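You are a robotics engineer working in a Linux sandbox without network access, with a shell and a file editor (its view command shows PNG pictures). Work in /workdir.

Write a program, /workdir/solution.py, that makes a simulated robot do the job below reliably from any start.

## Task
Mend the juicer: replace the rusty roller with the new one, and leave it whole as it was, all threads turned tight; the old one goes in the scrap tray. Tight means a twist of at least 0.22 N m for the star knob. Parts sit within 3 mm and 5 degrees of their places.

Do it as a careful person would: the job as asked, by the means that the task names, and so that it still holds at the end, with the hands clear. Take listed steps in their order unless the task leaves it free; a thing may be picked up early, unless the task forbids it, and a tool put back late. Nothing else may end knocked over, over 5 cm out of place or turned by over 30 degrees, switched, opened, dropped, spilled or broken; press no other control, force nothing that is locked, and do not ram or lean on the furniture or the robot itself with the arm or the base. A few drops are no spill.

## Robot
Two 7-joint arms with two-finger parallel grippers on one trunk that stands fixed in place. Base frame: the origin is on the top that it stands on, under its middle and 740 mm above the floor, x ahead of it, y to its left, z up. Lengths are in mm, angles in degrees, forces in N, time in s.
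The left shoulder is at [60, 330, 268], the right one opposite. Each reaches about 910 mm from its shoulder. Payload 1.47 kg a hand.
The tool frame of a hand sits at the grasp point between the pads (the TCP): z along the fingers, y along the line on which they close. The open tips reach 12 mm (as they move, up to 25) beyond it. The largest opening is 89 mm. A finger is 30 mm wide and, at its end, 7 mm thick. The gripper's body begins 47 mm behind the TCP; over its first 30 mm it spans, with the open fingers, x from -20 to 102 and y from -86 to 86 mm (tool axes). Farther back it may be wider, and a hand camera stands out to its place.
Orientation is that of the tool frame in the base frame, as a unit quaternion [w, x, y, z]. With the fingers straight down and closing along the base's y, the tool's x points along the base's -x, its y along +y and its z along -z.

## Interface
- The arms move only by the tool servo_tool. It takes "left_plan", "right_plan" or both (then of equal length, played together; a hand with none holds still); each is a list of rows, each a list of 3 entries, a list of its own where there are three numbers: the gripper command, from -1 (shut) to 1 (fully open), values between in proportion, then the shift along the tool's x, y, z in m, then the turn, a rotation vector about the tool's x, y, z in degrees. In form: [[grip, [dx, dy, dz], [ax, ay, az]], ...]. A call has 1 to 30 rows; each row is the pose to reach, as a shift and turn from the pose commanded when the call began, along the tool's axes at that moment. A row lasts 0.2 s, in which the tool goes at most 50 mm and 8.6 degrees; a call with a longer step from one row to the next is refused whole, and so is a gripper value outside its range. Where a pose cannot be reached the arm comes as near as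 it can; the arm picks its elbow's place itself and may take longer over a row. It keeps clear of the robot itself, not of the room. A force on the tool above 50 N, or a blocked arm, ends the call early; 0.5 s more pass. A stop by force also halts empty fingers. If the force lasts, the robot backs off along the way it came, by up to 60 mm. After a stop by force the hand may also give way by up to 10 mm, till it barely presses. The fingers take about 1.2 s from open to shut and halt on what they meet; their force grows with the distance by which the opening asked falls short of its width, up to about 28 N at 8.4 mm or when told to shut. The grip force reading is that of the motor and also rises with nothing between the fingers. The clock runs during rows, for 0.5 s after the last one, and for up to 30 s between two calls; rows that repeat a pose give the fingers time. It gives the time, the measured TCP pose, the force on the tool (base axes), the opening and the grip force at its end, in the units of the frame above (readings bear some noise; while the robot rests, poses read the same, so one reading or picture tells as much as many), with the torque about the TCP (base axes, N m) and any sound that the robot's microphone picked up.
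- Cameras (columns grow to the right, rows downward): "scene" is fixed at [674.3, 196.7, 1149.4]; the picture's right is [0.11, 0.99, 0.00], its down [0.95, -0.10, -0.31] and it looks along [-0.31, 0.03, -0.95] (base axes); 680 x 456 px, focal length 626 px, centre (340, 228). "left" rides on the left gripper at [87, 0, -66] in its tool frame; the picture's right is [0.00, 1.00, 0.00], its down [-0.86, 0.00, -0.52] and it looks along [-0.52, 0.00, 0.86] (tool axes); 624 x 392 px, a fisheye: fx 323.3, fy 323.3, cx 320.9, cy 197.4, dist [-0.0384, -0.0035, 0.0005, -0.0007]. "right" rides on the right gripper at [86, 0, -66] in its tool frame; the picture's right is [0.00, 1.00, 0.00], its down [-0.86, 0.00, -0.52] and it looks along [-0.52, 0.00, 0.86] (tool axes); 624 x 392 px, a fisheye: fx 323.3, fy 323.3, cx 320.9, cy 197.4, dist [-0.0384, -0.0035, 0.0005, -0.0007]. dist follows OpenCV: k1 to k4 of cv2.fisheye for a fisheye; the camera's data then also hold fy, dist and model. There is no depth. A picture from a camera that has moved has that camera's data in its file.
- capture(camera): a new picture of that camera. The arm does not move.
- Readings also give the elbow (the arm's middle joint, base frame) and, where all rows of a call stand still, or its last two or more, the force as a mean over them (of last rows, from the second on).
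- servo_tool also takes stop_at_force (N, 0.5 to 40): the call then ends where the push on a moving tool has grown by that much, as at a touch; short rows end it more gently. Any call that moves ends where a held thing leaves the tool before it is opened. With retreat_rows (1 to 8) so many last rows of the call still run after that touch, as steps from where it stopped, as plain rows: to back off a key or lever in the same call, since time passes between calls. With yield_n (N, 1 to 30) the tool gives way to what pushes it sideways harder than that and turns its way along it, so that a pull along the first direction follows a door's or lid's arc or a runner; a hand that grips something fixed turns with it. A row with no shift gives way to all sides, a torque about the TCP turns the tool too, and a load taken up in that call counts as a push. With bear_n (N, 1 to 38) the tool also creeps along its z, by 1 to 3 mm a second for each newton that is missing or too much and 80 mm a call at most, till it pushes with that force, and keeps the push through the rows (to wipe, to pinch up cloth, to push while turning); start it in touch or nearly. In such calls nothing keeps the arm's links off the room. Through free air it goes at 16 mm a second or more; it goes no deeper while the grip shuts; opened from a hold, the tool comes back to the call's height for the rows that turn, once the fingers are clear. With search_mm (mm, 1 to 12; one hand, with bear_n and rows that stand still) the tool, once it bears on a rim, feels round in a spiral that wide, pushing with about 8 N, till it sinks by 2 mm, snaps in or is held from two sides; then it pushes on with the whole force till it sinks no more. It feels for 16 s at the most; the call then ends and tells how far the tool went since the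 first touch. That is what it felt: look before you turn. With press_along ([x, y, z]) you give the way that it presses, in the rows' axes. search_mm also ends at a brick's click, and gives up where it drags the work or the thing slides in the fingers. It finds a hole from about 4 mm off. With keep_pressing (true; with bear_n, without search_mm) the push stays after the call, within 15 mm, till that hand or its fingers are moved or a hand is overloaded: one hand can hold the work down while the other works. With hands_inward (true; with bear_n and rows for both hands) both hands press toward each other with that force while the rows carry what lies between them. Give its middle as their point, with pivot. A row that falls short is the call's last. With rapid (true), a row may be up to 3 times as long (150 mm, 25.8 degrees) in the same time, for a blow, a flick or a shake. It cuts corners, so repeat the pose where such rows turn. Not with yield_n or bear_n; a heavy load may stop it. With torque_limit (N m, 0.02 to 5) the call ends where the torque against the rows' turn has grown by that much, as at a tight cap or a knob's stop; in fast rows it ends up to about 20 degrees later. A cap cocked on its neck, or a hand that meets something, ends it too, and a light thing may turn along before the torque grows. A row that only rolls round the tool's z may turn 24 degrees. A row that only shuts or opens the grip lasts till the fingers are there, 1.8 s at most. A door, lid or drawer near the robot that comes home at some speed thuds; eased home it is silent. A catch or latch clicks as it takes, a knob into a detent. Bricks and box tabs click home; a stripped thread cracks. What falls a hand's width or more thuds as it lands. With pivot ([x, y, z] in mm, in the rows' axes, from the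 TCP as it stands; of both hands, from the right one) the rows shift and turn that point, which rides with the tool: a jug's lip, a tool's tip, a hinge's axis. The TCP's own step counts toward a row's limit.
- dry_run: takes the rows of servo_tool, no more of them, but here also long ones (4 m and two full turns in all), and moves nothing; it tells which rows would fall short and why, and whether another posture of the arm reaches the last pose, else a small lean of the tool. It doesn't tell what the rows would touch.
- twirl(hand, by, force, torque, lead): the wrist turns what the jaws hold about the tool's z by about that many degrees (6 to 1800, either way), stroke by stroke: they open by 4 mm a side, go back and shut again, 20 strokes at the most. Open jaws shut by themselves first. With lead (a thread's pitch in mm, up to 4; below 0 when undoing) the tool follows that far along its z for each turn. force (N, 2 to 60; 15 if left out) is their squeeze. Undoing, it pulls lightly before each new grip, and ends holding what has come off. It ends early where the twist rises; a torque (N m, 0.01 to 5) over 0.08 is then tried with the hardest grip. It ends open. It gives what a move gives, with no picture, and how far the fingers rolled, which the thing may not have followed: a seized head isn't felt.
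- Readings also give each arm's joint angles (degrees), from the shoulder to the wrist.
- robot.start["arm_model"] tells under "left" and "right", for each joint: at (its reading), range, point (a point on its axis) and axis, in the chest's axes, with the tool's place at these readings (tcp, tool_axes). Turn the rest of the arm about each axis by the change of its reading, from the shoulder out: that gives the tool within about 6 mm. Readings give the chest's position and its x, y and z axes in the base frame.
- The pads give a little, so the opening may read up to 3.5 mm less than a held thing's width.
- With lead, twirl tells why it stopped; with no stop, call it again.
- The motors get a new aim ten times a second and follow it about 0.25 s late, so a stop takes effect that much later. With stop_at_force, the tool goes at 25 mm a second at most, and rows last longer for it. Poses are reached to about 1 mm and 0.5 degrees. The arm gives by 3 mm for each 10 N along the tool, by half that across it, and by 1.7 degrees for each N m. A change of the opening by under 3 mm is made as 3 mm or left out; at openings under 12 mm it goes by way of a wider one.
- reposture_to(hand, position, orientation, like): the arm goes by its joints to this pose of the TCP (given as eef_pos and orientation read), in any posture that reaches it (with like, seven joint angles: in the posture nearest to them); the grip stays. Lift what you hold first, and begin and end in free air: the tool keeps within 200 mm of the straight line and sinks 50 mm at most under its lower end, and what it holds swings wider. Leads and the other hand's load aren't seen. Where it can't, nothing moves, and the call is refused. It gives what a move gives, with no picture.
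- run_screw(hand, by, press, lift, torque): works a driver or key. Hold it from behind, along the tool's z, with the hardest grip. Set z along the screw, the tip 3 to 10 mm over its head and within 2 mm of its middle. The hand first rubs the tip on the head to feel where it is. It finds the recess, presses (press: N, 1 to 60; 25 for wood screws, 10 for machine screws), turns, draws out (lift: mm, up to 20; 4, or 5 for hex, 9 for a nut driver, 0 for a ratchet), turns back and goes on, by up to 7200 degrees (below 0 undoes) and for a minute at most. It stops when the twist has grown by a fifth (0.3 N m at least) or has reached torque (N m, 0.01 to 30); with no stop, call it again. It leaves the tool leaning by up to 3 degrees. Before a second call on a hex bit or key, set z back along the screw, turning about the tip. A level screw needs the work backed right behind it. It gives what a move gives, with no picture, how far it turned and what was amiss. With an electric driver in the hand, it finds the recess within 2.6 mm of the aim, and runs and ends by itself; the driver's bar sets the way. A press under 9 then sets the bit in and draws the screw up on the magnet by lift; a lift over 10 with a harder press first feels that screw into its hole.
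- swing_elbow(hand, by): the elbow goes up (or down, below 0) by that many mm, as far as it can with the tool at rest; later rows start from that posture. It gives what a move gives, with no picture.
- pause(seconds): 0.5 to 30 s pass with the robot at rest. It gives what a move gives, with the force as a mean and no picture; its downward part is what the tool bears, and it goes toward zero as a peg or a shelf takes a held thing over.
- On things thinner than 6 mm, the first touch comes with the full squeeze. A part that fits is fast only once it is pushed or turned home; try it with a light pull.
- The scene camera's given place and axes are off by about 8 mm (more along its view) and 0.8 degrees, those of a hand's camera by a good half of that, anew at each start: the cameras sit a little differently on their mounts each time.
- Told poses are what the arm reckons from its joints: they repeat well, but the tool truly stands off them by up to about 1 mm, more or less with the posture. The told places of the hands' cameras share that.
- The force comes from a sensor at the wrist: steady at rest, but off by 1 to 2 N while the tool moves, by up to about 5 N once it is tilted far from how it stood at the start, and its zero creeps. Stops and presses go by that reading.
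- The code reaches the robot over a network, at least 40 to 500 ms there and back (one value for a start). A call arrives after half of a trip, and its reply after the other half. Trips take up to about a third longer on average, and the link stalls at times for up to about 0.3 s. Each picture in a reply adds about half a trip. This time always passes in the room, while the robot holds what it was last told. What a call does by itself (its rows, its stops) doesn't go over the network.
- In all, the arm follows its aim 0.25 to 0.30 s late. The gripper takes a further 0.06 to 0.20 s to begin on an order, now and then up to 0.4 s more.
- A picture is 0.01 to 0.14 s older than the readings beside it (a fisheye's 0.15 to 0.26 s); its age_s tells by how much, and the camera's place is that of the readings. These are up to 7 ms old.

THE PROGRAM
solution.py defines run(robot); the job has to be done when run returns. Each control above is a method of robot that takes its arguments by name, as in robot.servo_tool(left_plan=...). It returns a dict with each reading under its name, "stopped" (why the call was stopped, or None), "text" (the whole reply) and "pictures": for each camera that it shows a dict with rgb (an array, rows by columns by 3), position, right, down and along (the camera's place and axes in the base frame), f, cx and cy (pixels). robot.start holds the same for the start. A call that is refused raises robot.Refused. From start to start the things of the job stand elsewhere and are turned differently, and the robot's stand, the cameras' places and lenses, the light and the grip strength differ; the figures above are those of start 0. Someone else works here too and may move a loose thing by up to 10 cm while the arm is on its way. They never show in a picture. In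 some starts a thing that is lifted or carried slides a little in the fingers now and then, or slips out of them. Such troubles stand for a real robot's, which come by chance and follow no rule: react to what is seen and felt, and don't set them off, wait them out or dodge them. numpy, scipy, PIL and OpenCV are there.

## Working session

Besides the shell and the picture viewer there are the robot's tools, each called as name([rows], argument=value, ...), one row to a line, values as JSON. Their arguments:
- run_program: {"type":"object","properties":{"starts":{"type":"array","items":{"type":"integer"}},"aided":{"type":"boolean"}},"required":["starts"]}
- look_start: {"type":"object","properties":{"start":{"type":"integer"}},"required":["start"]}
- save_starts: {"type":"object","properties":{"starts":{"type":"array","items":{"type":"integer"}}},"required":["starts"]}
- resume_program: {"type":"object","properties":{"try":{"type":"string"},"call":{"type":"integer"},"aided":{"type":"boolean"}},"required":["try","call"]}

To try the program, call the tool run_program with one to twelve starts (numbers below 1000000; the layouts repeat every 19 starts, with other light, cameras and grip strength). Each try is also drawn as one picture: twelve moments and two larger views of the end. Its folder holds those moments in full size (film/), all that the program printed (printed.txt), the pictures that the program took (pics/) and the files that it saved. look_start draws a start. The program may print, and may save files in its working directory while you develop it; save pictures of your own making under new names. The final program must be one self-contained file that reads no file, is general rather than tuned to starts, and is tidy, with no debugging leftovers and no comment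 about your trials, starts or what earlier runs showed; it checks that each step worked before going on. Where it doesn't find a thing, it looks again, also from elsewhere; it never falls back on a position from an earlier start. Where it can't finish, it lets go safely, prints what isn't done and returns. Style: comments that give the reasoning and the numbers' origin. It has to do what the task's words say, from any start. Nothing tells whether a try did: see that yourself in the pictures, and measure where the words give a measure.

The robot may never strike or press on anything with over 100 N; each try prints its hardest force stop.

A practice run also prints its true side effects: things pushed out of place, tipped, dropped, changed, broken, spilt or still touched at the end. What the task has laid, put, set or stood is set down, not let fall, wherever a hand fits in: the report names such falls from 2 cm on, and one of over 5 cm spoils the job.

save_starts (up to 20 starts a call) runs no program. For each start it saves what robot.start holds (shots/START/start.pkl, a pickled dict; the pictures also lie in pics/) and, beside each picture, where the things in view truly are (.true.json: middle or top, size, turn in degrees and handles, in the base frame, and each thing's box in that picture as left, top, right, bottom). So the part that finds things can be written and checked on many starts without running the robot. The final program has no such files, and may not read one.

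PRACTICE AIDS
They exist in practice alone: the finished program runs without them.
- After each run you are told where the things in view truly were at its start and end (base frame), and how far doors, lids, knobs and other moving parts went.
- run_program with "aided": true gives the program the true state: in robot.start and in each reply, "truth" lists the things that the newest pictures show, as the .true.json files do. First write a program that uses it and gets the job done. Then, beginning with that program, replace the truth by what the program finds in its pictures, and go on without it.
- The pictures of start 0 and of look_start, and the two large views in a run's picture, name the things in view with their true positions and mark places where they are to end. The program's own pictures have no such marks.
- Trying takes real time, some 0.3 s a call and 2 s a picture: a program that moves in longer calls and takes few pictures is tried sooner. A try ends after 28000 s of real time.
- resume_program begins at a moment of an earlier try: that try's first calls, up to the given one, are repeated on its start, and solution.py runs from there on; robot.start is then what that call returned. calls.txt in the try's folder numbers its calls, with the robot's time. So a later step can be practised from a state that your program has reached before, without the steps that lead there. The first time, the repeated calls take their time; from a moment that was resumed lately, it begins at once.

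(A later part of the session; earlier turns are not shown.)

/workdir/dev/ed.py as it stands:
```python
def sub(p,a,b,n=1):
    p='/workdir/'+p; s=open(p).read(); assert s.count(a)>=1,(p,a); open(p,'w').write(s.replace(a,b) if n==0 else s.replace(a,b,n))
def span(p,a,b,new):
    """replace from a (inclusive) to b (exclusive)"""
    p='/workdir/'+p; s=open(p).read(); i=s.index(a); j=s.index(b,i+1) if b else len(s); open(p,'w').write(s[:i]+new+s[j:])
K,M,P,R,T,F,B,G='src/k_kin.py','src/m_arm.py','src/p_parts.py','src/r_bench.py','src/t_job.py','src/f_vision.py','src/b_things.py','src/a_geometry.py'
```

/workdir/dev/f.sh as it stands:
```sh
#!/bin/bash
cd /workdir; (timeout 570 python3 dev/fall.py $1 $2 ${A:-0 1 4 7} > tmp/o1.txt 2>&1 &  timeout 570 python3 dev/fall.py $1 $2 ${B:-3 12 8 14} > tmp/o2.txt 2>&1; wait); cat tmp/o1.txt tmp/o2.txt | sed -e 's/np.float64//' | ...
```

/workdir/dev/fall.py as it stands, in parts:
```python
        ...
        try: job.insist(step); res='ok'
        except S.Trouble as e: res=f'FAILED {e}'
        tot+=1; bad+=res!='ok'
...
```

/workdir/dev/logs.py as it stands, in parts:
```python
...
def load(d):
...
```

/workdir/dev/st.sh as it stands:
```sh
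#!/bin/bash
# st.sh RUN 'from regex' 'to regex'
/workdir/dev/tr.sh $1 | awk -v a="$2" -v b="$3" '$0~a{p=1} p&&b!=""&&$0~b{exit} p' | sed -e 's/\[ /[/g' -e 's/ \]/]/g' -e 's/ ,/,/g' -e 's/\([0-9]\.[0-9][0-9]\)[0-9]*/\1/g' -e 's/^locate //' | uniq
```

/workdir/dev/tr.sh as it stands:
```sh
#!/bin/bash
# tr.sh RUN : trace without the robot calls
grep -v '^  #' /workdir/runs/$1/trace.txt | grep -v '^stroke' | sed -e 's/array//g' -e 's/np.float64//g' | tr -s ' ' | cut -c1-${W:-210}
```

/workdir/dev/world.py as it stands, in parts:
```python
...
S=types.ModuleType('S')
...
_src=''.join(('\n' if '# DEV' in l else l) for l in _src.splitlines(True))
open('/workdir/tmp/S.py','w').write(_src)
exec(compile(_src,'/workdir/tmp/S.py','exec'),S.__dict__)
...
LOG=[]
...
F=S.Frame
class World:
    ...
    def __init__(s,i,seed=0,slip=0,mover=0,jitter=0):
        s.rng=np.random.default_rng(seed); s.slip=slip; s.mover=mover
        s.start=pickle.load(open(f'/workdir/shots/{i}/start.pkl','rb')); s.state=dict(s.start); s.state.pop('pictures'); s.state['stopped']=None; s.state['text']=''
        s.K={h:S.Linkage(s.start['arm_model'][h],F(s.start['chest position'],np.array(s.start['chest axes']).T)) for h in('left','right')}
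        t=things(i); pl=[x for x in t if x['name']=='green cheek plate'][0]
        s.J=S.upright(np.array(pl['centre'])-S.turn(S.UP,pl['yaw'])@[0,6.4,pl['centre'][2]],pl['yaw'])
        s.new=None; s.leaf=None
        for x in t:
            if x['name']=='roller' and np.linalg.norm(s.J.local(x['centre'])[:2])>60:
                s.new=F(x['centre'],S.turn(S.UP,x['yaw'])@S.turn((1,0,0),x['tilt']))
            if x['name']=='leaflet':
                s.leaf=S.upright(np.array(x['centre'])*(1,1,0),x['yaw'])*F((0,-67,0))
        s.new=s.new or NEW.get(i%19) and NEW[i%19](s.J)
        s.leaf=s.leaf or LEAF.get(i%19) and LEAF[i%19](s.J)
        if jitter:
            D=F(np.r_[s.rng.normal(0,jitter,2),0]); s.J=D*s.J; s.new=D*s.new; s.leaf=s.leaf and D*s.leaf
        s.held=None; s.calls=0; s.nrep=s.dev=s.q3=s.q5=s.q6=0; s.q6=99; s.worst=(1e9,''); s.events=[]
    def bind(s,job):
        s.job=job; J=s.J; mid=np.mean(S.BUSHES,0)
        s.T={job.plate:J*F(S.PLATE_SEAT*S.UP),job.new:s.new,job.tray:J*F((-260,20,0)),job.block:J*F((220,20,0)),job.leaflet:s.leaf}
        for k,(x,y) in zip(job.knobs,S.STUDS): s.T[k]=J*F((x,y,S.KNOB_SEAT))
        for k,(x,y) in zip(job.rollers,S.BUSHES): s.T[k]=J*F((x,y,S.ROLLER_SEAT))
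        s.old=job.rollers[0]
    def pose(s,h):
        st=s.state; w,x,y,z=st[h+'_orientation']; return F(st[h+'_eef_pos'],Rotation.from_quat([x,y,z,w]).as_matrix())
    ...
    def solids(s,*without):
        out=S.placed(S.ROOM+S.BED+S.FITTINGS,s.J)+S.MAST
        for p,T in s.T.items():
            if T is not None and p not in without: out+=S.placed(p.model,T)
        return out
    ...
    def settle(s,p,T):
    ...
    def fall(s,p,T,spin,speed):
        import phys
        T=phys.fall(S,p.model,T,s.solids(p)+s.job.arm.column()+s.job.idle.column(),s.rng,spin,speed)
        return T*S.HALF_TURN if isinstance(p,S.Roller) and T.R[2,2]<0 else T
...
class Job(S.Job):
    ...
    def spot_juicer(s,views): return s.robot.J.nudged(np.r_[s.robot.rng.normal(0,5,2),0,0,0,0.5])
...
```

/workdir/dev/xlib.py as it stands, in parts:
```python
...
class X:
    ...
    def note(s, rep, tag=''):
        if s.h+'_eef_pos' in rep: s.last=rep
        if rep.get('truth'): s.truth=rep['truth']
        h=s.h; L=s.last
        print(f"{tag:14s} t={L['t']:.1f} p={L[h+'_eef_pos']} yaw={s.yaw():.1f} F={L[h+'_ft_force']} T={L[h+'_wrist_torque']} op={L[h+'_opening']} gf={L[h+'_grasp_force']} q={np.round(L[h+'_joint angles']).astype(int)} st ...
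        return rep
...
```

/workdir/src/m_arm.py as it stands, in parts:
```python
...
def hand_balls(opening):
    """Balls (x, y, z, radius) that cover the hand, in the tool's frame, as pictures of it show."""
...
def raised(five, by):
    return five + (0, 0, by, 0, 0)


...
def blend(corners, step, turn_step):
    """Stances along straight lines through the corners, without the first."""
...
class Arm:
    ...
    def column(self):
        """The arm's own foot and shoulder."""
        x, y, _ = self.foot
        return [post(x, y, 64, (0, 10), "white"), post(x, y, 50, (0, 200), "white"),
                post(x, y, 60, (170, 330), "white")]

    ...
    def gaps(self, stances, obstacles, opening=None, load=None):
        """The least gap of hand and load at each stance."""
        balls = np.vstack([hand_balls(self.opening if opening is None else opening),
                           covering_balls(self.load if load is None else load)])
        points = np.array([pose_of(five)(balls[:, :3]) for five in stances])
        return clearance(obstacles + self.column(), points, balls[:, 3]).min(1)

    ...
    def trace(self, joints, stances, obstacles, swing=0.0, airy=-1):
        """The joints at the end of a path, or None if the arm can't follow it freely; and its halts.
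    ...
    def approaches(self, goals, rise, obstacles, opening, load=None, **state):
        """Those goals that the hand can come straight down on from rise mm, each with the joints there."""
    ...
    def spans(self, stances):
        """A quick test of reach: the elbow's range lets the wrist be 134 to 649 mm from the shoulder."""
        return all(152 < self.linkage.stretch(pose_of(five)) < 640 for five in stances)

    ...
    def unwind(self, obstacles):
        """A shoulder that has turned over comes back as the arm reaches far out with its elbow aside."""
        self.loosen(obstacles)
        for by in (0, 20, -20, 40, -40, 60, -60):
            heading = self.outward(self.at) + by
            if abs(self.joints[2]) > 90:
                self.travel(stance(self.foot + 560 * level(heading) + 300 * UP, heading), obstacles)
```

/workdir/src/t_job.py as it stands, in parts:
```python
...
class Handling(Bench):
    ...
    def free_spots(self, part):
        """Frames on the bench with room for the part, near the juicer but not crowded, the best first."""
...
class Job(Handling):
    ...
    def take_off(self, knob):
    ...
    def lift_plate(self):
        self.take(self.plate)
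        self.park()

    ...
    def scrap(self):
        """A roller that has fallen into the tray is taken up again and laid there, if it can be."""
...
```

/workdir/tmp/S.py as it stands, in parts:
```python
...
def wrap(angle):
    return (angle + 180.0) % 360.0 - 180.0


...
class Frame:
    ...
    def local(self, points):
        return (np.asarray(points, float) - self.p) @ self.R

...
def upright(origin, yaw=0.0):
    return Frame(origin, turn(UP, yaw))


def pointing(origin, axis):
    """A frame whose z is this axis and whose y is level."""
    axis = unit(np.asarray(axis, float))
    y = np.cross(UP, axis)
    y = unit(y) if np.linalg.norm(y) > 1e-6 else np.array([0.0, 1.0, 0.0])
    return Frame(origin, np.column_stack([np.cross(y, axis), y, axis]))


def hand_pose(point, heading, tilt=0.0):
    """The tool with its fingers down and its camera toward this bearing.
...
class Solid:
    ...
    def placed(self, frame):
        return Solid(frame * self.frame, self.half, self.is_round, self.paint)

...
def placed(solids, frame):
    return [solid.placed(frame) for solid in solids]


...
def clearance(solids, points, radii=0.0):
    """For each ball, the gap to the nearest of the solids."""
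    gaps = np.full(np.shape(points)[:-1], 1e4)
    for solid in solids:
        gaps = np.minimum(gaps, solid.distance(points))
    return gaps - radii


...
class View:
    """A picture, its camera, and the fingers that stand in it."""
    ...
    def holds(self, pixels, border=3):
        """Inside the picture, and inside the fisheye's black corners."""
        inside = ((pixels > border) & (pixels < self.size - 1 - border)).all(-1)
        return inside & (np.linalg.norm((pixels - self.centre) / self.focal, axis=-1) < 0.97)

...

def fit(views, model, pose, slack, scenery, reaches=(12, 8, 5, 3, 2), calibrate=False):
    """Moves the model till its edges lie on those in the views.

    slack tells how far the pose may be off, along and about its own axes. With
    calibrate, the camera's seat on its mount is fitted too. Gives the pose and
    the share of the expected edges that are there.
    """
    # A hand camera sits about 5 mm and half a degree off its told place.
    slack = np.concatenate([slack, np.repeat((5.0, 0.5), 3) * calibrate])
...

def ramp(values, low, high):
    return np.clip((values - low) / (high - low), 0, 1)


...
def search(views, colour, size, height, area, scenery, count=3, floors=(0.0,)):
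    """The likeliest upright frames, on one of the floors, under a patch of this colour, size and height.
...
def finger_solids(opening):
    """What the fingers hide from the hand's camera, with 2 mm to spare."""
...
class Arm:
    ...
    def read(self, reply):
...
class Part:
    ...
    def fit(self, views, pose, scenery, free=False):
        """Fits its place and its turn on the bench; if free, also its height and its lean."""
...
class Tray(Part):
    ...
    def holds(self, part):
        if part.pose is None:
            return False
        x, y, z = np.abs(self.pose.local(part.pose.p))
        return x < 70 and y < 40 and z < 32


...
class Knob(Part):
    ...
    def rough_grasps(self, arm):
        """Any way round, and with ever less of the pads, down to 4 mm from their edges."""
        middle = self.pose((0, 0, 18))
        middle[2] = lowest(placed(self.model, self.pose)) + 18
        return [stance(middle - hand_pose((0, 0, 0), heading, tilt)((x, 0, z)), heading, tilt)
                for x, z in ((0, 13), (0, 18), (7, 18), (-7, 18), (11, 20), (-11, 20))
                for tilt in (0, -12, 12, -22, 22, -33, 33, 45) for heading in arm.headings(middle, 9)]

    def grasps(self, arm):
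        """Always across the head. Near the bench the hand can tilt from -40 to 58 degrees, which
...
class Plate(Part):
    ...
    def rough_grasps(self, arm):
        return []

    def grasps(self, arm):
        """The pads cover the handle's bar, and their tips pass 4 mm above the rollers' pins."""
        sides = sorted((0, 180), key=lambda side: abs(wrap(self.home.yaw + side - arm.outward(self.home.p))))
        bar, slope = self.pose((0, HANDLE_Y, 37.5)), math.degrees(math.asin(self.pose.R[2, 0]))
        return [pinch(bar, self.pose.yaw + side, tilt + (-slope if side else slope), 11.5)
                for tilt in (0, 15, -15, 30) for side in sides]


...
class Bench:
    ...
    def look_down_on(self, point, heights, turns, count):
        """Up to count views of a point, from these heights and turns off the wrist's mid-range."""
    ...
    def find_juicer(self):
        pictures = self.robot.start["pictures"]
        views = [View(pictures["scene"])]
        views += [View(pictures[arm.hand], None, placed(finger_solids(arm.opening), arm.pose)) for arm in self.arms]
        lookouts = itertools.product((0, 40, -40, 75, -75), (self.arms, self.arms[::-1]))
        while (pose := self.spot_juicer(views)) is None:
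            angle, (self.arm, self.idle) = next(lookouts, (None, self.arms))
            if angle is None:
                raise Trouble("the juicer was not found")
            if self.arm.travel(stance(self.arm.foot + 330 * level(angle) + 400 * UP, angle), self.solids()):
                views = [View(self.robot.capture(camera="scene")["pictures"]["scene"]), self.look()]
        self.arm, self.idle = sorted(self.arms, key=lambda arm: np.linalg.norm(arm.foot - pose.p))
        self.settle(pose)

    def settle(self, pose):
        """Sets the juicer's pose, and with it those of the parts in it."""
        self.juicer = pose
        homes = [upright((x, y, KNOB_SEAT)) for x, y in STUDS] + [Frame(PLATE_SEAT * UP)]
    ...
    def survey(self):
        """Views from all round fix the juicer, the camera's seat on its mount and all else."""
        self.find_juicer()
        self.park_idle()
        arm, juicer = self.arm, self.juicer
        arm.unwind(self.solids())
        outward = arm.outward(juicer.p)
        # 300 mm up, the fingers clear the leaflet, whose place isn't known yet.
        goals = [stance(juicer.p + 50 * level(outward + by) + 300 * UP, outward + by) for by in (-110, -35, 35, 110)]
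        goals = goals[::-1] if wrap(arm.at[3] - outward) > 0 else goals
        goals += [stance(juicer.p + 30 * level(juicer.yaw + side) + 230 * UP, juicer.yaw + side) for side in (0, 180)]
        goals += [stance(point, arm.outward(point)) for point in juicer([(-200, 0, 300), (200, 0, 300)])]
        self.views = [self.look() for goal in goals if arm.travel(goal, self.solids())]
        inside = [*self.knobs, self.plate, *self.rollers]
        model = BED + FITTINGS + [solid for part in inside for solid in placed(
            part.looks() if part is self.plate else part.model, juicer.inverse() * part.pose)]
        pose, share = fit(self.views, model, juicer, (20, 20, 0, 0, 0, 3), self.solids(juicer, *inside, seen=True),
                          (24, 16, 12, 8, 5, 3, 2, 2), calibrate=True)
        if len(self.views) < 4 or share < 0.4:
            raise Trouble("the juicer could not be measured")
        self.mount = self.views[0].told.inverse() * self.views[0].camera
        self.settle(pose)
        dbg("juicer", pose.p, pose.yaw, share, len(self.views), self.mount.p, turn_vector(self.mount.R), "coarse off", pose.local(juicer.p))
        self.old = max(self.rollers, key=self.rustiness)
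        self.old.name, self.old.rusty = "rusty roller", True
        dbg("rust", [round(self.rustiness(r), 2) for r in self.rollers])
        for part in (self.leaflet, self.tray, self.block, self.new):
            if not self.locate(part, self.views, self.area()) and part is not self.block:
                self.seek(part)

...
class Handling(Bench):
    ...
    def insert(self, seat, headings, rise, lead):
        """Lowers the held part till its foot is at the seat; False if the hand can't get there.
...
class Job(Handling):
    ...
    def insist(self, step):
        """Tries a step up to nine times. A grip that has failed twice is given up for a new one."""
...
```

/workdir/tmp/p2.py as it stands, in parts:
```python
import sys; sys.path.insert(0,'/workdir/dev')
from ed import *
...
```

```bash
cd /workdir && cat > dev/sv.py <<'EOF'
"""survey on all saved starts, with the real coarse search on the start's pictures"""
import sys,os,time; sys.path.insert(0,'/workdir/dev')
import world as Wd, numpy as np, re
from world import S,F,World,Job,LOG
ns={}; fake=S.fit; src=open('/workdir/tmp/S.py').read(); i=src.index('def fit(views'); exec(src[i:src.index('def ramp')],S.__dict__); real=S.fit; S.fit=fake
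ids=sorted(map(int,os.listdir('shots')))[int(sys.argv[1])::2]
for i in ids:
    W=Wd.W=World(i,i); W.leaf=W.leaf or World(i%19).leaf; job=Job(W); W.bind(job); LOG.clear(); t0=time.time(); note=[]
    if 'see' in sys.argv:
        P=W.start['pictures']; views=[S.View(P['scene'])]+[S.View(P[a.hand],None,S.placed(S.finger_solids(a.opening),a.pose)) for a in job.arms]
        S.fit=real; pose=S.Job.spot_juicer(job,views); S.fit=fake
        if pose is None or np.linalg.norm(pose.p-W.J.p)>18 or abs(S.wrap(pose.yaw-W.J.yaw))>2.5: note.append(pose and ('off',W.J.local(pose.p),S.wrap(pose.yaw-W.J.yaw)))
    try: job.insist(job.survey)
    except S.Trouble as e: note.append(f'FAILED {e}')
    d=np.linalg.norm((job.idle.pose.p-W.J.p)[:2])
    if note or LOG or W.worst[0]<9 or len(job.views)<8 or d<540: print(i,i%19,note,LOG[:1],W.worst,len(job.views),round(d),job.idle.pose.p,flush=True)
print('done',len(ids))
EOF
(timeout 570 python3 dev/sv.py 0 see > tmp/o1.txt 2>&1 & timeout 570 python3 dev/sv.py 1 see > tmp/o2.txt 2>&1; wait); cat tmp/o1.txt tmp/o2.txt | sed 's/np.float64//' | tr -s ' '| cut -c1-200 | head -60
```

```text
2 2 [] [] ((28.8), 'hand survey/park_idle/travel/move/play') 8 536 [ 253.2 -278.3 330. ]
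14 14 [] [] ((12.5), 'arm survey/park_idle/travel/move/play') 8 461 [258.1 131.9 330. ]
16 16 [] [] ((42.8), 'hand insist/survey/travel/move/play') 8 445 [ 201.6 -188.8 330. ]
18 18 [] [] ((33.9), 'hand insist/survey/travel/move/play') 8 445 [ 201.5 -188.7 330. ]
31 12 [] [] ((28.6), 'hand survey/park_idle/travel/move/play') 8 536 [ 253.2 -278.1 330. ]
62 5 [] [] ((3.0), 'arm survey/park_idle/travel/move/play') 8 561 [233.2 230. 330. ]
204 14 [] [] ((18.7), 'arm survey/park_idle/travel/move/play') 8 461 [258.2 132. 330. ]
206 16 [] [] ((37.7), 'hand insist/survey/travel/move/play') 8 445 [ 201.6 -188.6 330. ]
208 18 [] [] ((32.2), 'hand insist/survey/travel/move/play') 8 445 [ 201.5 -188.5 330. ]
210 1 [] [] ((37.8), 'hand insist/survey/travel/move/play') 8 445 [ 201.3 -188.6 330. ]
212 3 [] [] ((7.2), 'arm survey/park_idle/travel/move/play') 8 755 [ 446.4 -433.5 330. ]
214 5 [] [] ((24.5), 'arm survey/park_idle/travel/move/play') 8 461 [258.1 132.2 330. ]
216 7 [] [] ((48.6), 'hand insist/survey/travel/move/play') 8 445 [ 201.2 -188.7 330. ]
220 11 [] [] ((7.7), 'arm survey/park_idle/travel/move/play') 8 493 [229.7 160.4 330. ]
224 15 [] [] ((39.0), 'hand insist/survey/travel/move/play') 8 445 [ 201.7 -188.6 330. ]
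226 17 [] [] ((28.5), 'hand survey/park_idle/travel/move/play') 8 536 [ 253.3 -278.1 330. ]
228 0 [] [] ((9.6), 'arm insist/survey/travel/move/play') 7 635 [ 549.8 -330.3 357. ]
230 2 [] [] ((28.6), 'hand survey/park_idle/travel/move/play') 8 536 [ 253.3 -278.1 330. ]
240 12 [] [] ((28.5), 'hand survey/park_idle/travel/move/play') 8 536 [ 253.2 -278.4 330. ]
242 14 [('off', array([-43.8, 8.8, 0. ]), 1.1656450718033398)] [] ((8.7), 'arm survey/park_idle/travel/move/play') 8 561 [233.1 230. 330. ]
244 16 [] [] ((43.2), 'hand insist/survey/travel/move/play') 8 444 [ 201.6 -188.3 330. ]
246 18 [] [] ((36.7), 'hand insist/survey/travel/move/play') 8 445 [ 201.6 -188.5 330. ]
248 1 [] [] ((46.1), 'hand insist/survey/travel/move/play') 8 445 [ 201.6 -188.6 330. ]
252 5 [] [] ((5.8), 'arm survey/park_idle/travel/move/play') 8 461 [258.3 132.1 330. ]
254 7 [] [] ((36.5), 'hand insist/survey/travel/move/play') 8 445 [ 201.2 -188.6 330. ]
256 9 [] [] ((19.4), 'arm survey/park_idle/travel/move/play') 8 461 [258.1 132. 330. ]
258 11 [None] [] ((12.7), 'arm survey/park_idle/travel/move/play') 8 561 [233.3 230.1 330. ]
260 13 [] [] ((43.8), 'hand survey/park_idle/travel/move/play') 8 536 [ 253.2 -278.2 330. ]
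262 15 [] [] ((41.3), 'hand insist/survey/travel/move/play') 8 445 [ 201.7 -188.6 330. ]
266 0 [] [] ((18.1), 'arm insist/survey/travel/move/play') 7 635 [ 549.9 -330.5 363.4]
270 4 [] [] ((14.0), 'arm survey/park_idle/travel/move/play') 8 461 [257.9 132.1 330. ]
272 6 [] [] ((10.7), 'arm survey/park_idle/travel/move/play') 8 461 [258. 132.1 330. ]
274 8 [] [] ((8.4), 'arm survey/park_idle/travel/move/play') 8 561 [233.3 230. 330. ]
278 12 [] [] ((23.4), 'hand survey/park_idle/travel/move/play') 8 536 [ 253.1 -278.3 330. ]
done 59
1 1 [] [] ((42.6), 'hand insist/survey/travel/move/play') 8 445 [ 201.6 -188.5 330. ]
7 7 [] [] ((27.0), 'arm survey/park_idle/travel/move/play') 8 445 [ 201.4 -188.6 330. ]
13 13 [] [] ((45.7), 'hand survey/park_idle/travel/move/play') 8 536 [ 253.3 -278.1 330. ]
15 15 [] [] ((36.6), 'hand insist/survey/travel/move/play') 8 445 [ 201.3 -188.5 330. ]
26 7 [] [] ((27.9), 'hand insist/survey/travel/move/play') 8 445 [ 201.5 -188.5 330. ]
28 9 [] [] ((4.3), 'arm survey/park_idle/travel/move/play') 8 461 [258. 132. 330.]
201 11 [('off', array([-26.9, 22.8, 0. ]), 1.4042296610710423)] [] ((19.4), 'arm survey/park_idle/travel/move/play') 8 461 [258.3 132. 330. ]
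205 15 [] [] ((28.0), 'arm survey/park_idle/travel/move/play') 8 445 [ 201.6 -188.8 330. ]
207 17 [] [] ((28.6), 'hand survey/park_idle/travel/move/play') 8 536 [ 253.4 -278.1 330. ]
209 0 [] [] ((12.8), 'arm insist/survey/travel/move/play') 7 606 [ 327. -330. 357.5]
211 2 [] [] ((28.4), 'hand survey/park_idle/travel/move/play') 8 536 [ 253.2 -278.3 330. ]
219 10 [] [] ((2.0), 'arm survey/park_idle/travel/move/play') 8 492 [229.8 160.1 330. ]
225 16 [] [] ((31.0), 'hand insist/survey/travel/move/play') 8 445 [ 201.5 -188.7 330. ]
227 18 [] [] ((26.4), 'arm survey/park_idle/travel/move/play') 8 445 [ 201.4 -188.7 330. ]
229 1 [] [] ((41.7), 'hand insist/survey/travel/move/play') 8 445 [ 201.6 -188.7 330. ]
235 7 [] [] ((40.8), 'hand insist/survey/travel/move/play') 8 445 [ 201.7 -188.4 330. ]
239 11 [] [] ((27.6), 'arm survey/park_idle/travel/move/play') 8 461 [258.1 132. 330. ]
243 15 [] [] ((40.0), 'hand insist/survey/travel/move/play') 8 445 [ 201.7 -188.6 330. ]
245 17 [] [] ((16.6), 'hand survey/park_idle/travel/move/play') 8 536 [ 253. -278.2 330. ]
257 10 [] [] ((10.3), 'arm survey/park_idle/travel/move/play') 8 461 [258.1 131.9 330. ]
261 14 [] [] ((3.2), 'arm survey/park_idle/travel/move/play') 8 461 [257.8 132.2 330. ]
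263 16 [] [] ((50.2), 'hand insist/survey/travel/move/play') 8 445 [ 201.7 -188.5 330. ]
265 18 [('off', array([-16.9, -6.8, 0. ]), 0.32057240409483256)] [] ((44.4), 'hand insist/survey/travel/move/play') 8 445 [ 201.4 -188.6 330. ]
267 1 [] [] ((37.6), 'hand insist/survey/travel/move/play') 8 445 [ 201.6 -188.5 330. ]
273 7 [] [] ((40.6), 'hand insist/survey/travel/move/play') 8 445 [ 201.5 -188.6 330. ]
```

```bash
cd /workdir && cat > tmp/p3.py <<'EOF'
import sys; sys.path.insert(0,'/workdir/dev')
from ed import *
sub(R,'''np.linalg.norm(arm.foot - pose.p))
        self.settle(pose)
''','''np.linalg.norm(arm.foot - pose.p))
        self.settle(pose)
        # The walls' places hang on this pose, so it is bettered before the other arm is moved near them.
        self.arm.unwind(self.solids())
        self.settle(self.spot_juicer(views[:1] + self.look_down_on(pose.p, (330, 380), (45, -45, 0), 2)) or pose)
''')
sub(R,'''        arm.unwind(self.solids())
        outward = arm.outward(juicer.p)''','''        outward = arm.outward(juicer.p)''')
EOF
python3 tmp/p3.py; cat > dev/feas.py <<'EOF'
"""feas.py kind N layouts: which arm could take a fallen part"""
import sys; sys.path.insert(0,'/workdir/dev')
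import world as Wd, numpy as np, time, copy, os, collections
from world import S,F,World,Job,LOG
kind,N=int(sys.argv[1]),int(sys.argv[2]); C=collections.Counter()
def can(job,arm,p,ob,start=None):
    for rough in (False,True):
        p.rough=rough; g=p.rough_grasps(arm) if rough else p.grasps(arm)
        if any(arm.approaches(g,p.rise,ob,p.opening,[])): return True
    return False
for i in map(int,sys.argv[3:]):
    W=Wd.W=World(i,i); job=Job(W); W.bind(job); job.survey(); J=W.J
    if kind>1:
        for k in job.knobs: job.take_off(k)
        job.lift_plate()
    if kind>3: job.scrap()
    job.look_down_on(J.p,(300,),(0,),1)
    for n in range(N):
        rng=W.rng=np.random.default_rng([7,i,n]); u=rng.uniform(0,1)
        if kind==1:
            p=job.knobs[n%2]; a=p.home.p; b=next(job.free_spots(p)).p
            T=S.upright((a+(b-a)*u)*(1,1,0)+rng.uniform(165,190)*S.UP)
        elif kind==3:
            p=job.old; a=p.home.p; b=J((-230,20,0)); T=S.hand_pose((a+(b-a)*u)*(1,1,0)+240*S.UP,rng.uniform(0,360),30*u)
        else:
            p=job.new; a=job.old.home.p; b=W.T[p].p; T=S.hand_pose((a+(b-a)*u)*(1,1,0)+230*S.UP,rng.uniform(0,360),rng.uniform(0,5))
        keep=p.pose; p.pose=W.fall(p,T,1.0 if kind==1 else 0.3,0.06); q=J.local(p.pose.p)
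        if q[2]<0: r='floor'
        elif kind==3 and job.tray.holds(p): r='tray'
        elif can(job,job.arm,p,job.solids()): r='main'
        else:
            ob=[s for s in job.solids() if s.paint!='white' and not(s.paint=='black' and s.frame.p[2]>250)]
            r='noidle' if can(job,job.arm,p,ob+job.idle.column()) else 'helper' if can(job,job.idle,p,ob+job.arm.column()) else 'none'
            print(i,n,r,q,J.R.T@p.pose.R[:,2],flush=True)
        C[r]+=1; p.pose=keep; p.rough=False
print(kind,dict(C))
EOF
(timeout 570 python3 dev/feas.py 1 40 0 1 4 7 > tmp/o1.txt 2>&1 & timeout 570 python3 dev/feas.py 3 30 3 12 8 2 > tmp/o2.txt 2>&1; wait); cat tmp/o1.txt tmp/o2.txt | tr -s ' '| cut -c1-200 | head -60
```

```text
0 0 none [-6.5 78. 7.8] [-0.5 -0.7 0.5]
0 10 none [-6.7 54.3 7.8] [-0.7 0.5 0.5]
0 14 none [-21.1 50.7 27. ] [ 0. 0. -1.]
1 1 none [22.9 56. 27. ] [ 0. -0. -1.]
1 9 none [123.4 -93.4 17.5] [-0.8 0.6 0. ]
4 23 none [ 1.2 55.4 7.8] [0.8 0.4 0.5]
4 26 helper [-165.7 6.7 8.5] [0.9 0.1 0.5]
4 27 none [-1.9 56.9 27. ] [-0. 0. -1.]
4 35 none [19.2 47.5 9.3] [-0.5 0.7 0.4]
4 36 none [-4.4 72.8 17.5] [-0.8 -0.6 0. ]
4 39 none [122.7 86.1 7.8] [-0.8 -0.2 0.5]
7 1 none [-42.3 64.2 27. ] [ 0. 0. -1.]
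1 {'none': 11, 'main': 140, 'floor': 8, 'helper': 1}
3 7 helper [-78.6 122.1 22.1] [1. 0. 0.]
3 13 none [-67.8 158.1 22. ] [ 0.9 -0.4 0. ]
3 15 helper [-146.9 -0.6 22.1] [-0. -1. 0.]
3 27 helper [-50.2 113.1 22. ] [-0.7 -0.8 0. ]
8 0 helper [-146.4 -51.6 22.1] [-0. 1. 0.]
8 15 none [-47.7 -85.7 22. ] [0.5 0.9 0. ]
8 16 none [-66.1 -71. 45.8] [0.4 0.6 0.7]
8 18 none [-51.8 -88.5 22. ] [-0.5 -0.9 0. ]
8 22 noidle [-540.7 322. 22.1] [-0.6 -0.8 0. ]
2 26 none [-58.3 24.2 102.4] [ 0.1 -0.4 0.9]
3 {'main': 99, 'helper': 4, 'tray': 10, 'none': 5, 'floor': 1, 'noidle': 1}
```

```bash
cd /workdir && dev/st.sh 024_start27 "STEP tightening the first" | cut -c1-190 | uniq | head -60
```

```text
STEP tightening the first star knob
star knob 1 3 [0.57, 0.57, 0.0] (([-19.36, 99.05, 0.]), ([0., 0., 1.]), 68.4) 4.5 err [-0.6 40. -5.] star k tilt 163
star knob 1 2 [0.53, 0.52] (([-19.8, 99.54, 0.]), ([0., 0., 1.]), 70.0) 0.7 err [-0.6 40.6 -5.] star k tilt 163
star knob 2 45 [0.73, 0.72, 0.69, 0.66, 0.65] (([-19.47, 99.47, 0.]), ([0., 0., 1.]), 14.8) None err [-0.4 -0.7 0.] star k tilt 0
star knob 3 47 [0.63, 0.62, 0.57, 0.56, 0.56] (([-19.43, 99.45, 0.]), ([0., 0., 1.]), 72.6) 0.0 err [-0.4 -0.7 0.] star k tilt 0
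star knob 1 3 [0.65, 0.63, 0.09] (([-19.87, 99.4, 0.]), ([0., 0., 1.]), 71.3) 0.4 err [-0.7 -0.4 0.] star k tilt 0
star knob 1 2 [0.68, 0.68] (([-20.28, 99.26, 0.]), ([0., 0., 1.]), 71.7) 0.4 err [-1.1 -0.2 0.] star k tilt 0
star knob 2 36 [0.77, 0.73, 0.69, 0.68, 0.66] (([-19.44, 99.52, 0.]), ([0., 0., 1.]), 10.9) None err [-0.3 -0.7 0.] star k tilt 0
star knob 3 47 [0.63, 0.62, 0.6, 0.59, 0.58] (([-19.48, 99.2, 0.]), ([0., 0., 1.]), 72.3) 0.3 err [-0.6 -0.9 0.] star k tilt 0
star knob 1 4 [0.6, 0.59, 0.0, 0.0] (([-19.79, 99.44, 0.]), ([0., 0., 1.]), 70.9) 0.4 err [-0.6 -0.5 0.] star k tilt 0
star knob 1 2 [0.62, 0.61] (([-20.01, 99.17, 0.]), ([0., 0., 1.]), 71.1) 0.4 err [-1. -0.5 0.] star k tilt 0
star knob 2 46 [0.8, 0.8, 0.72, 0.7, 0.69] (([-19.4, 99.36, 0.]), ([0., 0., 1.]), 11.2) None err [-0.4 -0.8 0.] star k tilt 0
star knob 3 47 [0.61, 0.6, 0.59, 0.58, 0.58] (([-19.52, 99.46, 0.]), ([0., 0., 1.]), 71.2) 0.2 err [-0.4 -0.6 0.] star k tilt 0
star knob 1 2 [0.56, 0.55] (([-19.81, 99.24, 0.]), ([0., 0., 1.]), 70.3) 0.4 err [-0.8 -0.6 0.] star k tilt 0
star knob 1 2 [0.69, 0.69] (([-19.74, 99.28, 0.]), ([0., 0., 1.]), 69.7) 0.1 err [-0.7 -0.6 0.] star k tilt 0
grip star knob [-7.99 0.02 39.1] [-0.21 -0. -0.98]
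 held err [0.63 0.45 -0.13] tilt 1 slant 12.0
TROUBLE a star knob can't be brought to its stud ['<lambda>', 'screw_on', 'put_on']
DROPPED star knob [389.6 -252.78 244.32 7.03 -12.]
TROUBLE dropped on purpose ['put_down', 'park', 'go_above', 'travel', 'move']
star knob 2 46 [0.8, 0.79, 0.78, 0.75, 0.74] (([110.99, 191.74, 15.74]), ([0.88, -0.47, 0.08]), 53.7) None err [160.3 9.2 2.9] star k tilt 180
star knob 3 45 [0.73, 0.68, 0.67, 0.66, 0.62] (([15.28, 64.65, 27.]), ([0., 0., -1.]), -146.6) 159.5 err [-1.4 0.1 -1.] star k tilt 180
TROUBLE the star knob is out of reach ['<lambda>', 'screw_on', 'put_on', 'stand_up', 'take']
star knob 2 44 [0.91, 0.86, 0.82, 0.81, 0.7] (([15.55, 70.29, 17.37]), ([0., -1., 0.]), -0.1) None err [-7.1 -6. 3.4] star k tilt 180
star knob 3 47 [0.71, 0.71, 0.68, 0.66, 0.64] (([110.28, 191.48, 17.23]), ([0.9, -0.43, -0.]), -116.4) 153.8 err [160.1 9.6 3.2] star k tilt 180
star knob 1 2 [0.56, 0.15] (([110.63, 191.55, 17.25]), ([0.9, -0.44, -0.]), -116.8) 0.4 err [160.3 9.4 3.2] star k tilt 180
star knob 1 2 [0.53, 0.16] (([110.42, 191.73, 17.26]), ([0.9, -0.43, -0.]), -115.8) 0.3 err [160.5 9.7 3.2] star k tilt 180
grip star knob [-11.55 15.83 13.98] [0.65 -0.76 0.]
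 held err [88.68 131.67 3.34] tilt 180 slant -90.2
DROPPED star knob [523.21 -298.05 200.29 -120.16 0.]
TROUBLE dropped on purpose ['<lambda>', 'screw_on', 'put_on', 'stand_up', 'park', 'go_above', 'travel', 'move']
star knob 2 44 [0.75, 0.75, 0.67, 0.66, 0.65] (([42.17, 154.82, 27.]), ([0., 0., -1.]), -175.1) None err [81.4 45. -1.] star k tilt 180
star knob 3 45 [0.76, 0.76, 0.7, 0.7, 0.69] (([42.43, 155.05, 27.]), ([0., 0., -1.]), -178.6) 0.4 err [81.7 45. -1.] star k tilt 180
star knob 1 2 [0.8, 0.42] (([43.32, 154.63, 27.]), ([0., 0., -1.]), -179.1) 1.0 err [82. 44. -1.] star k tilt 180
star knob 1 2 [0.74, 0.39] (([43.6, 154.34, 27.]), ([0., 0., -1.]), 179.5) 0.4 err [82. 43.6 -1.] star k tilt 180
grip star knob [3.09 -0.06 9.79] [-0.38 0. 0.93]
 held err [-47.72 -77.16 -20.31] tilt 180 slant 157.8
parked star knob 1.19 [145.9 0.]
star knob 3 47 [0.7, 0.7, 0.68, 0.68, 0.66] (([-248.36, 160.64, 27.]), ([0., 0., -1.]), -167.5) 4.9 err [106.8 91.3 -5.] scrap tilt 0
star knob 1 3 [0.89, 0.56, 0.0] (([-249.17, 160.33, 27.]), ([0., 0., -1.]), -169.1) 0.9 err [106. 91.6 -5.] scrap tilt 0
star knob 1 4 [0.74, 0.45, 0.0, 0.0] (([-248.88, 160.46, 27.]), ([0., 0., -1.]), 132.0) 0.3 err [106.3 91.5 -5.] scrap tilt 0
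grip star knob [4.15 0.03 10.97] [-0.81 -0. 0.59]
 held err [-19.72 134.09 -35.28] tilt 0 slant 126.0
parked star knob 1.55 [100.9 -36.05]
star knob 3 47 [0.76, 0.75, 0.72, 0.71, 0.7] (([-257.54, 172.32, 17.32]), ([0.82, -0.57, -0.01]), -133.7) 0.4 err [111.1 92.3 -0.8] scrap tilt 0
star knob 1 3 [0.85, 0.29, 0.26] (([-256.51, 172.68, 17.16]), ([0.81, -0.59, 0.]), -125.7) 1.1 err [111.7 91.7 -0.8] scrap tilt 0
star knob 1 3 [0.83, 0.24, 0.18] (([-257.29, 172.2, 17.18]), ([0.83, -0.55, -0.]), -124.1) 0.9 err [111.4 92.1 -0.8] scrap tilt 0
grip star knob [-15.95 0.07 29.36] [0.8 -0. -0.6]
 held err [54.05 127.31 -41.84] tilt 0 slant -53.2
parked star knob 1.03 [-34.1 53.18]
star knob 1 4 [0.89, 0.88, 0.0, 0.0] (([-239.5, 159.55, 0.]), ([0., 0., 1.]), 126.4) 0.8 err [112.3 84.3 -4.] scrap tilt 0
star knob 1 4 [0.65, 0.63, 0.0, 0.0] (([-238.77, 159.18, 0.]), ([0., 0., 1.]), 127.4) 0.8 err [112.5 83.5 -4.] scrap tilt 0
star knob 1 4 [0.53, 0.52, 0.0, 0.0] (([-238.69, 159.34, 0.]), ([0., 0., 1.]), -173.9) 0.2 err [112.7 83.5 -4.] scrap tilt 0
grip star knob [0.02 -0.02 30.4] [0. 0. -1.]
 held err [-132.51 -45.95 -4.28] tilt 0 slant -0.1
in hand star knob [0. 0. -0.56] 0.88 | [-0.03 -0.32 -0.61] [-0.06 0.08 -0.05] 0.98
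 held err [43.95 72.97 35.04] tilt 0 slant -0.1
in hand star knob [0. 0. 0.09] 0.93 | [0.01 -0.21 0.17] [-0.03 0.34 -0.01] 0.93
 held err [43.89 72.21 20.43] tilt 0 slant -0.1
depth 3.72 [0.15 -0. 3.73]
```

```bash
cd /workdir && cat > dev/why.py <<'EOF'
"""why.py start kind x y z ax ay az [noplate]"""
import sys; sys.path.insert(0,'/workdir/dev')
import world as Wd, numpy as np, collections, itertools
from world import S,F,World,Job
i,kind=int(sys.argv[1]),int(sys.argv[2]); v=list(map(float,sys.argv[3:9]))
W=Wd.W=World(i); job=Job(W); W.bind(job); job.survey(); J=W.J
for k in job.knobs: k.pose=None
if 'noplate' in sys.argv: job.plate.pose=None
p={1:job.knobs[0],3:job.old,4:job.new}[kind]; p.pose=J*S.pointing(v[:3],v[3:]); arm=job.arm; ob=job.solids()
for rough in (False,True):
    p.rough=rough; g=p.rough_grasps(arm) if rough else p.grasps(arm)
    if not g: continue
    gap=arm.gaps(g,ob,p.opening,[]); ok=[x for x,y in zip(g,gap) if y>=2.5]; sp=[x for x in ok if arm.spans([x])]
    up=[x for x in sp if arm.gaps(S.blend([x,S.raised(x,p.rise)],8.,8.),ob,p.opening,[]).min()>=2.5]
    rt=list(itertools.islice(arm.approaches(up,p.rise,ob,p.opening,[]),3))
    print('rough',rough,len(g),'gap',len(ok),'best',gap.max().round(1),'span',len(sp),'vertical',len(up),'route',len(rt))
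    for x in (up or sp)[:3]: print('   ',J.local(x[:3]),round(S.wrap(x[3]-J.yaw)),x[4])
EOF
python3 dev/why.py 27 1 15.28 64.65 27 0 0 -1; awk '/STEP tightening the first/{p=1} p' runs/024_start27/trace.txt | grep -E "descend/feel" | head -8 | sed -e 's/ q=\[[^]]*\]//' | tr -s ' ' | cut -c1-220
```

```text
rough False 57 gap 0 best -15.1 span 0 vertical 0 route 0
rough True 1488 gap 0 best 1.8 span 0 vertical 0 route 0
 #450 t=1008.7 take/reach_for/descend/feel r n=8 {'stop_at_force': 5.0} p=[ 371.1 -240.8 62.9] h=15.0 ti=-12.2 F=[0.27 0.43 0.16] T=[0. 0.04 0. ] op=48.3 gf=0.0
 #452 t=1011.6 take/reach_for/descend/feel r n=8 {'stop_at_force': 5.0} p=[ 372.3 -241. 49.4] h=15.0 ti=-12.1 F=[0.6 0. 2. ] T=[-0.05 0.02 0.01] op=48.3 gf=1.3 STOP stopped in row 5 (right hand): the force on t
 #477 t=1070.8 take/reach_for/descend/feel r n=8 {'stop_at_force': 5.0} p=[ 380.7 -241.6 60. ] h=-1.9 ti=-22.0 F=[0.25 0.55 0.74] T=[-0.06 0.01 0.03] op=48.3 gf=0.1
 #479 t=1073.7 take/reach_for/descend/feel r n=8 {'stop_at_force': 5.0} p=[ 381.2 -241.6 49.1] h=-1.9 ti=-22.0 F=[0.3 0.6 0.4] T=[-0.06 0.02 0.03] op=48.3 gf=0.1 STOP stopped in row 5 (right hand): the force on t
 #503 t=1131.5 take/reach_for/descend/feel r n=8 {'stop_at_force': 5.0} p=[ 364.6 -241.6 68.4] h=7.1 ti=-21.8 F=[0.48 0.16 0.43] T=[ 0.01 0.07 -0.01] op=48.3 gf=0.1
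 #505 t=1134.6 take/reach_for/descend/feel r n=8 {'stop_at_force': 5.0} p=[ 364.3 -241.1 52.6] h=7.1 ti=-21.8 F=[0.4 0.1 0.5] T=[0.01 0.02 0. ] op=48.3 gf=0.0 STOP stopped in row 6 (right hand): the force on t
 #529 t=1192.7 take/reach_for/descend/feel r n=8 {'stop_at_force': 5.0} p=[ 382.4 -239.6 62.7] h=7.0 ti=-11.8 F=[0.25 0.19 0.55] T=[-0.02 0.02 -0.01] op=48.3 gf=0.0
 #531 t=1196.3 take/reach_for/descend/feel r n=8 {'stop_at_force': 5.0} p=[ 382.7 -239.2 36.3] h=7.0 ti=-11.8 F=[0.51 0.29 1.74] T=[-0.05 0.04 0.01] op=48.3 gf=0.2
```

```bash
cd /workdir && cat > tmp/s6.py <<'EOF'
import sys; sys.path.insert(0,'/workdir/dev')
import world as Wd, numpy as np
from world import S,F,World,Job
J=S.upright((310.8,-324.9,0),-45)
for p,h,t in [((372.3,-241,49.4),15,-12.1),((381.2,-241.6,49.1),-1.9,-22),((364.3,-241.1,52.6),7.1,-21.8),((382.7,-239.2,36.3),7,-11.8)]:
    P=S.hand_pose(p,h,t); b=S.hand_balls(48); pts=P(b[:,:3])
    for name,so in (('plate',S.placed(S.PLATE,J*F((0,0,123)))),('bed',S.placed(S.BED,J)),('knob',S.placed(S.KNOB,J*F((-19.4,99.4,0))))):
        g=S.clearance(so,pts,b[:,3]); print(name,g.min().round(1),b[g.argmin()],end=' | ')
    print(); print('   edge in tool',[P.local(J((x,56,131))).round().tolist() for x in (-70,-45,-20,5,30)])
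EOF
python3 tmp/s6.py; ls runs/023*/ runs/022* | head -30
```

```text
plate 13.3 [-42.   0. -97.  23.] | bed 16.2 [-11.   28.   18.7   4. ] | knob 6.0 [  0.  -28.   18.7   4. ] | 
   edge in tool [[-83.0, -23.0, -66.0], [-71.0, -2.0, -68.0], [-59.0, 20.0, -71.0], [-47.0, 41.0, -73.0], [-34.0, 63.0, -76.0]]
plate 19.8 [  0.  69. -54.   9.] | bed 16.5 [-11.   28.   18.7   4. ] | knob 8.1 [  0.  -28.   18.7   4. ] | 
   edge in tool [[-105.0, -3.0, -46.0], [-88.0, 14.0, -53.0], [-71.0, 31.0, -59.0], [-54.0, 48.0, -66.0], [-38.0, 65.0, -73.0]]
plate 14.4 [-10.  39. -61.  15.] | bed 6.4 [-11.   28.   18.7   4. ] | knob 7.1 [11.  28.  18.7  4. ] | 
   edge in tool [[-87.0, -13.0, -50.0], [-73.0, 7.0, -55.0], [-58.0, 26.0, -61.0], [-44.0, 46.0, -67.0], [-30.0, 66.0, -72.0]]
plate 16.7 [-42.   0. -97.  23.] | bed 23.2 [-9.  30.   9.7  6. ] | knob 6.3 [-11.  -28.   18.7   4. ] | 
   edge in tool [[-98.0, -13.0, -76.0], [-83.0, 6.0, -79.0], [-68.0, 26.0, -82.0], [-53.0, 46.0, -86.0], [-38.0, 65.0, -89.0]]
runs/022_start0:
film
film.png
log.pkl
pics
printed.txt
solution.py
trace.txt

runs/023_start0/:
calls.txt
film
film.png
log.pkl
pics
printed.txt
solution.py
trace.txt
```

```bash
cd /workdir && dev/st.sh 024_start27 "STEP taking off the first" "STEP lifting" | cut -c1-190 | uniq | head -30; python3 - <<'EOF'
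import sys; sys.path.insert(0,'/workdir/dev')
import world as Wd, numpy as np, pickle
from world import S
J=S.upright((310.8,-324.9,0),-45); f=open('/workdir/runs/024_start27/log.pkl','rb'); n=0; last={}
while True:
    try: name,k,rep,tag=pickle.load(f)
    except Exception: break
    ks=sorted((tuple(J.local(t['centre']).round().tolist()),t['tilt']) for t in rep.get('truth') or [] if t['name']=='star knob' and t['centre'][2]<40)
    if ks and ks!=last and n<720: print(n,name,ks); last=ks
    n+=1
EOF
```

```text
STEP taking off the first star knob
star knob 1 1 [0.85] (([-84.07, 0.28, 131.]), ([0., 0., 1.]), 0.6) 0.3 err [-0.2 -0.3 -0.] star k tilt 0
star knob 1 1 [0.79] (([-84.39, -0.01, 131.]), ([0., 0., 1.]), 1.0) 0.4 err [-0.6 -0.3 -0.] star k tilt 0
grip star knob [0.33 -0.03 30.] [0. 0. -1.]
 held err [-0.4 0.43 -1.] tilt 0 slant -0.1
DROPPED star knob [310.37 -271.64 215. 107.18 0.11]
TROUBLE dropped on purpose ['<lambda>', 'take_off', 'gather', 'stand_up', 'park', 'go_above', 'travel', 'move']
star knob 2 43 [0.79, 0.78, 0.69, 0.69, 0.68] (([7.31, 73.89, 27.]), ([0., 0., -1.]), -144.6) None err [0.5 3.3 -6.] star k tilt 163
star knob 3 45 [0.69, 0.68, 0.67, 0.67, 0.67] (([7.06, 73.6, 27.]), ([0., 0., -1.]), 154.9) 0.4 err [0.1 3.3 -6.] star k tilt 163
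STEP taking off the second star knob
star knob 1 1 [0.89] (([83.88, -0.3, 131.]), ([0., 0., 1.]), 0.5) 0.3 err [0.3 -0.3 -0.] star k tilt 0
star knob 1 1 [0.92] (([83.88, -0.08, 131.]), ([0., 0., 1.]), -0.3) 0.2 err [0.5 -0.1 -0.] star k tilt 0
grip star knob [0.03 -0.04 30.] [0. 0. -1.]
 held err [0.39 -0.69 10.7] tilt 0 slant -0.1
parked star knob -0.19 [4.75 0.05]
star knob 1 2 [0.62, 0.62] (([80.06, 119.05, 0.]), ([0., 0., 1.]), -58.6) 1.3 err [83.9 -16.1 -5.] star k tilt 163
97 servo_tool [((10.0, 71.0, 19.0), 163)]
452 servo_tool [((-19.0, 100.0, 14.0), 0), ((8.0, 73.0, 14.0), 180)]
479 servo_tool [((-19.0, 100.0, 14.0), 0), ((7.0, 72.0, 14.0), 180)]
505 servo_tool [((-19.0, 100.0, 14.0), 0), ((7.0, 71.0, 14.0), 180)]
531 servo_tool [((-19.0, 100.0, 14.0), 0), ((7.0, 68.0, 14.0), 180)]
532 servo_tool [((-18.0, 99.0, 14.0), 1), ((6.0, 69.0, 14.0), 180)]
534 servo_tool [((17.0, 65.0, 14.0), 180)]
```

```bash
cd /workdir && cat > tmp/s7.py <<'EOF'
import re,glob,numpy as np,collections
num=lambda s: np.array([float(x) for x in s.replace(',',' ').split()])
tot=collections.defaultdict(lambda:[0,0,0,0])
for f in sorted(glob.glob('runs/0[12]*/trace.txt')):
    held=None; last=None; k=0; slips=0
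    for l in open(f):
        if l.startswith('  #') and ' op=' in l:
            p=num(re.search(r' p=\[([^]]*)\]',l).group(1)); t=float(re.search(r' t=(\S+)',l).group(1))
            if held: d+=np.linalg.norm(p-last[0]); prev=last; line=l
            last=(p,t)
            if held and 'let_go' in l: T=tot[f[5:16]]; T[0]+=1; T[1]+=d; T[2]+=t-t0; held=None
        elif l.startswith('grip ') and last: held=l.split('[')[0][5:]; d=0; p0,t0=last; k+=1
        elif l.startswith('DROPPED'): held=None
        elif 'slipped out' in l and held:
            print(f[5:16],held,'carry',k,f'd={d:.0f} dt={last[1]-t0:.1f} (call from {prev[1]-t0:.1f}) rise={last[0][2]-p0[2]:.0f} aside={np.linalg.norm((last[0]-p0)[:2]):.0f}',line.split()[2].split('/')[-3:],re.search(r'STOP.*',line) and re.search(r'STOP.*',line).group(0)[5:24]); held=None; tot[f[5:16]][3]+=1
a=np.array(list(tot.values())); print(len(a),'runs; carries, mm, s, slips',a.sum(0).round(),'runs with slips',(a[:,3]>0).sum())
EOF
python3 tmp/s7.py
```

```text
013_start13 star knob  carry 1 d=169 dt=7.1 (call from 2.6) rise=-2 aside=139 ['park', 'travel', 'move'] stopped in row 16 (
014_start0/ rusty roller  carry 4 d=398 dt=12.1 (call from 7.8) rise=155 aside=262 ['look_down_on', 'travel', 'move'] stopped in row 17 (
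019_start9/ cheek plate  carry 9 d=194 dt=6.0 (call from 2.7) rise=168 aside=86 ['go_above', 'travel', 'move'] stopped in row 14 (
020_start0/ cheek plate  carry 6 d=96 dt=4.5 (call from 2.7) rise=96 aside=0 ['go_above', 'travel', 'move'] stopped in row 4 (l
020_start2/ star knob  carry 7 d=195 dt=5.4 (call from 2.6) rise=185 aside=57 ['go_above', 'travel', 'move'] stopped in row 12 (
020_start8/ new roller  carry 6 d=40 dt=2.2 (call from 0.0) rise=40 aside=0 ['pick_up', 'lift', 'feel'] stopped in row 9 (r
021_start16 new roller  carry 7 d=40 dt=2.5 (call from 0.0) rise=40 aside=1 ['pick_up', 'lift', 'feel'] stopped in row 10 (
021_start18 cheek plate  carry 10 d=173 dt=5.3 (call from 2.6) rise=168 aside=32 ['travel', 'move', 'move'] stopped in row 10 (
024_start20 cheek plate  carry 5 d=34 dt=2.0 (call from 0.0) rise=34 aside=0 ['pick_up', 'lift', 'feel'] stopped in row 7 (l
024_start20 cheek plate  carry 11 d=165 dt=4.9 (call from 2.6) rise=165 aside=1 ['travel', 'move', 'move'] stopped in row 8 (l
024_start20 star knob  carry 14 d=41 dt=2.6 (call from 0.0) rise=41 aside=1 ['pick_up', 'lift', 'feel'] stopped in row 10 (
024_start25 cheek plate  carry 8 d=108 dt=4.6 (call from 2.8) rise=108 aside=1 ['travel', 'move', 'move'] stopped in row 5 (r
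024_start25 cheek plate  carry 9 d=144 dt=5.0 (call from 2.7) rise=144 aside=1 ['travel', 'move', 'move'] stopped in row 7 (r
024_start25 star knob  carry 13 d=107 dt=7.2 (call from 2.8) rise=101 aside=28 ['travel', 'move', 'move'] stopped in row 14 (
024_start27 new roller  carry 5 d=94 dt=5.5 (call from 3.0) rise=94 aside=7 ['travel', 'move', 'move'] stopped in row 6 (r
39 runs; carries, mm, s, slips [2.55000e+02 1.05763e+05 5.44000e+03 1.50000e+01] runs with slips 11
```

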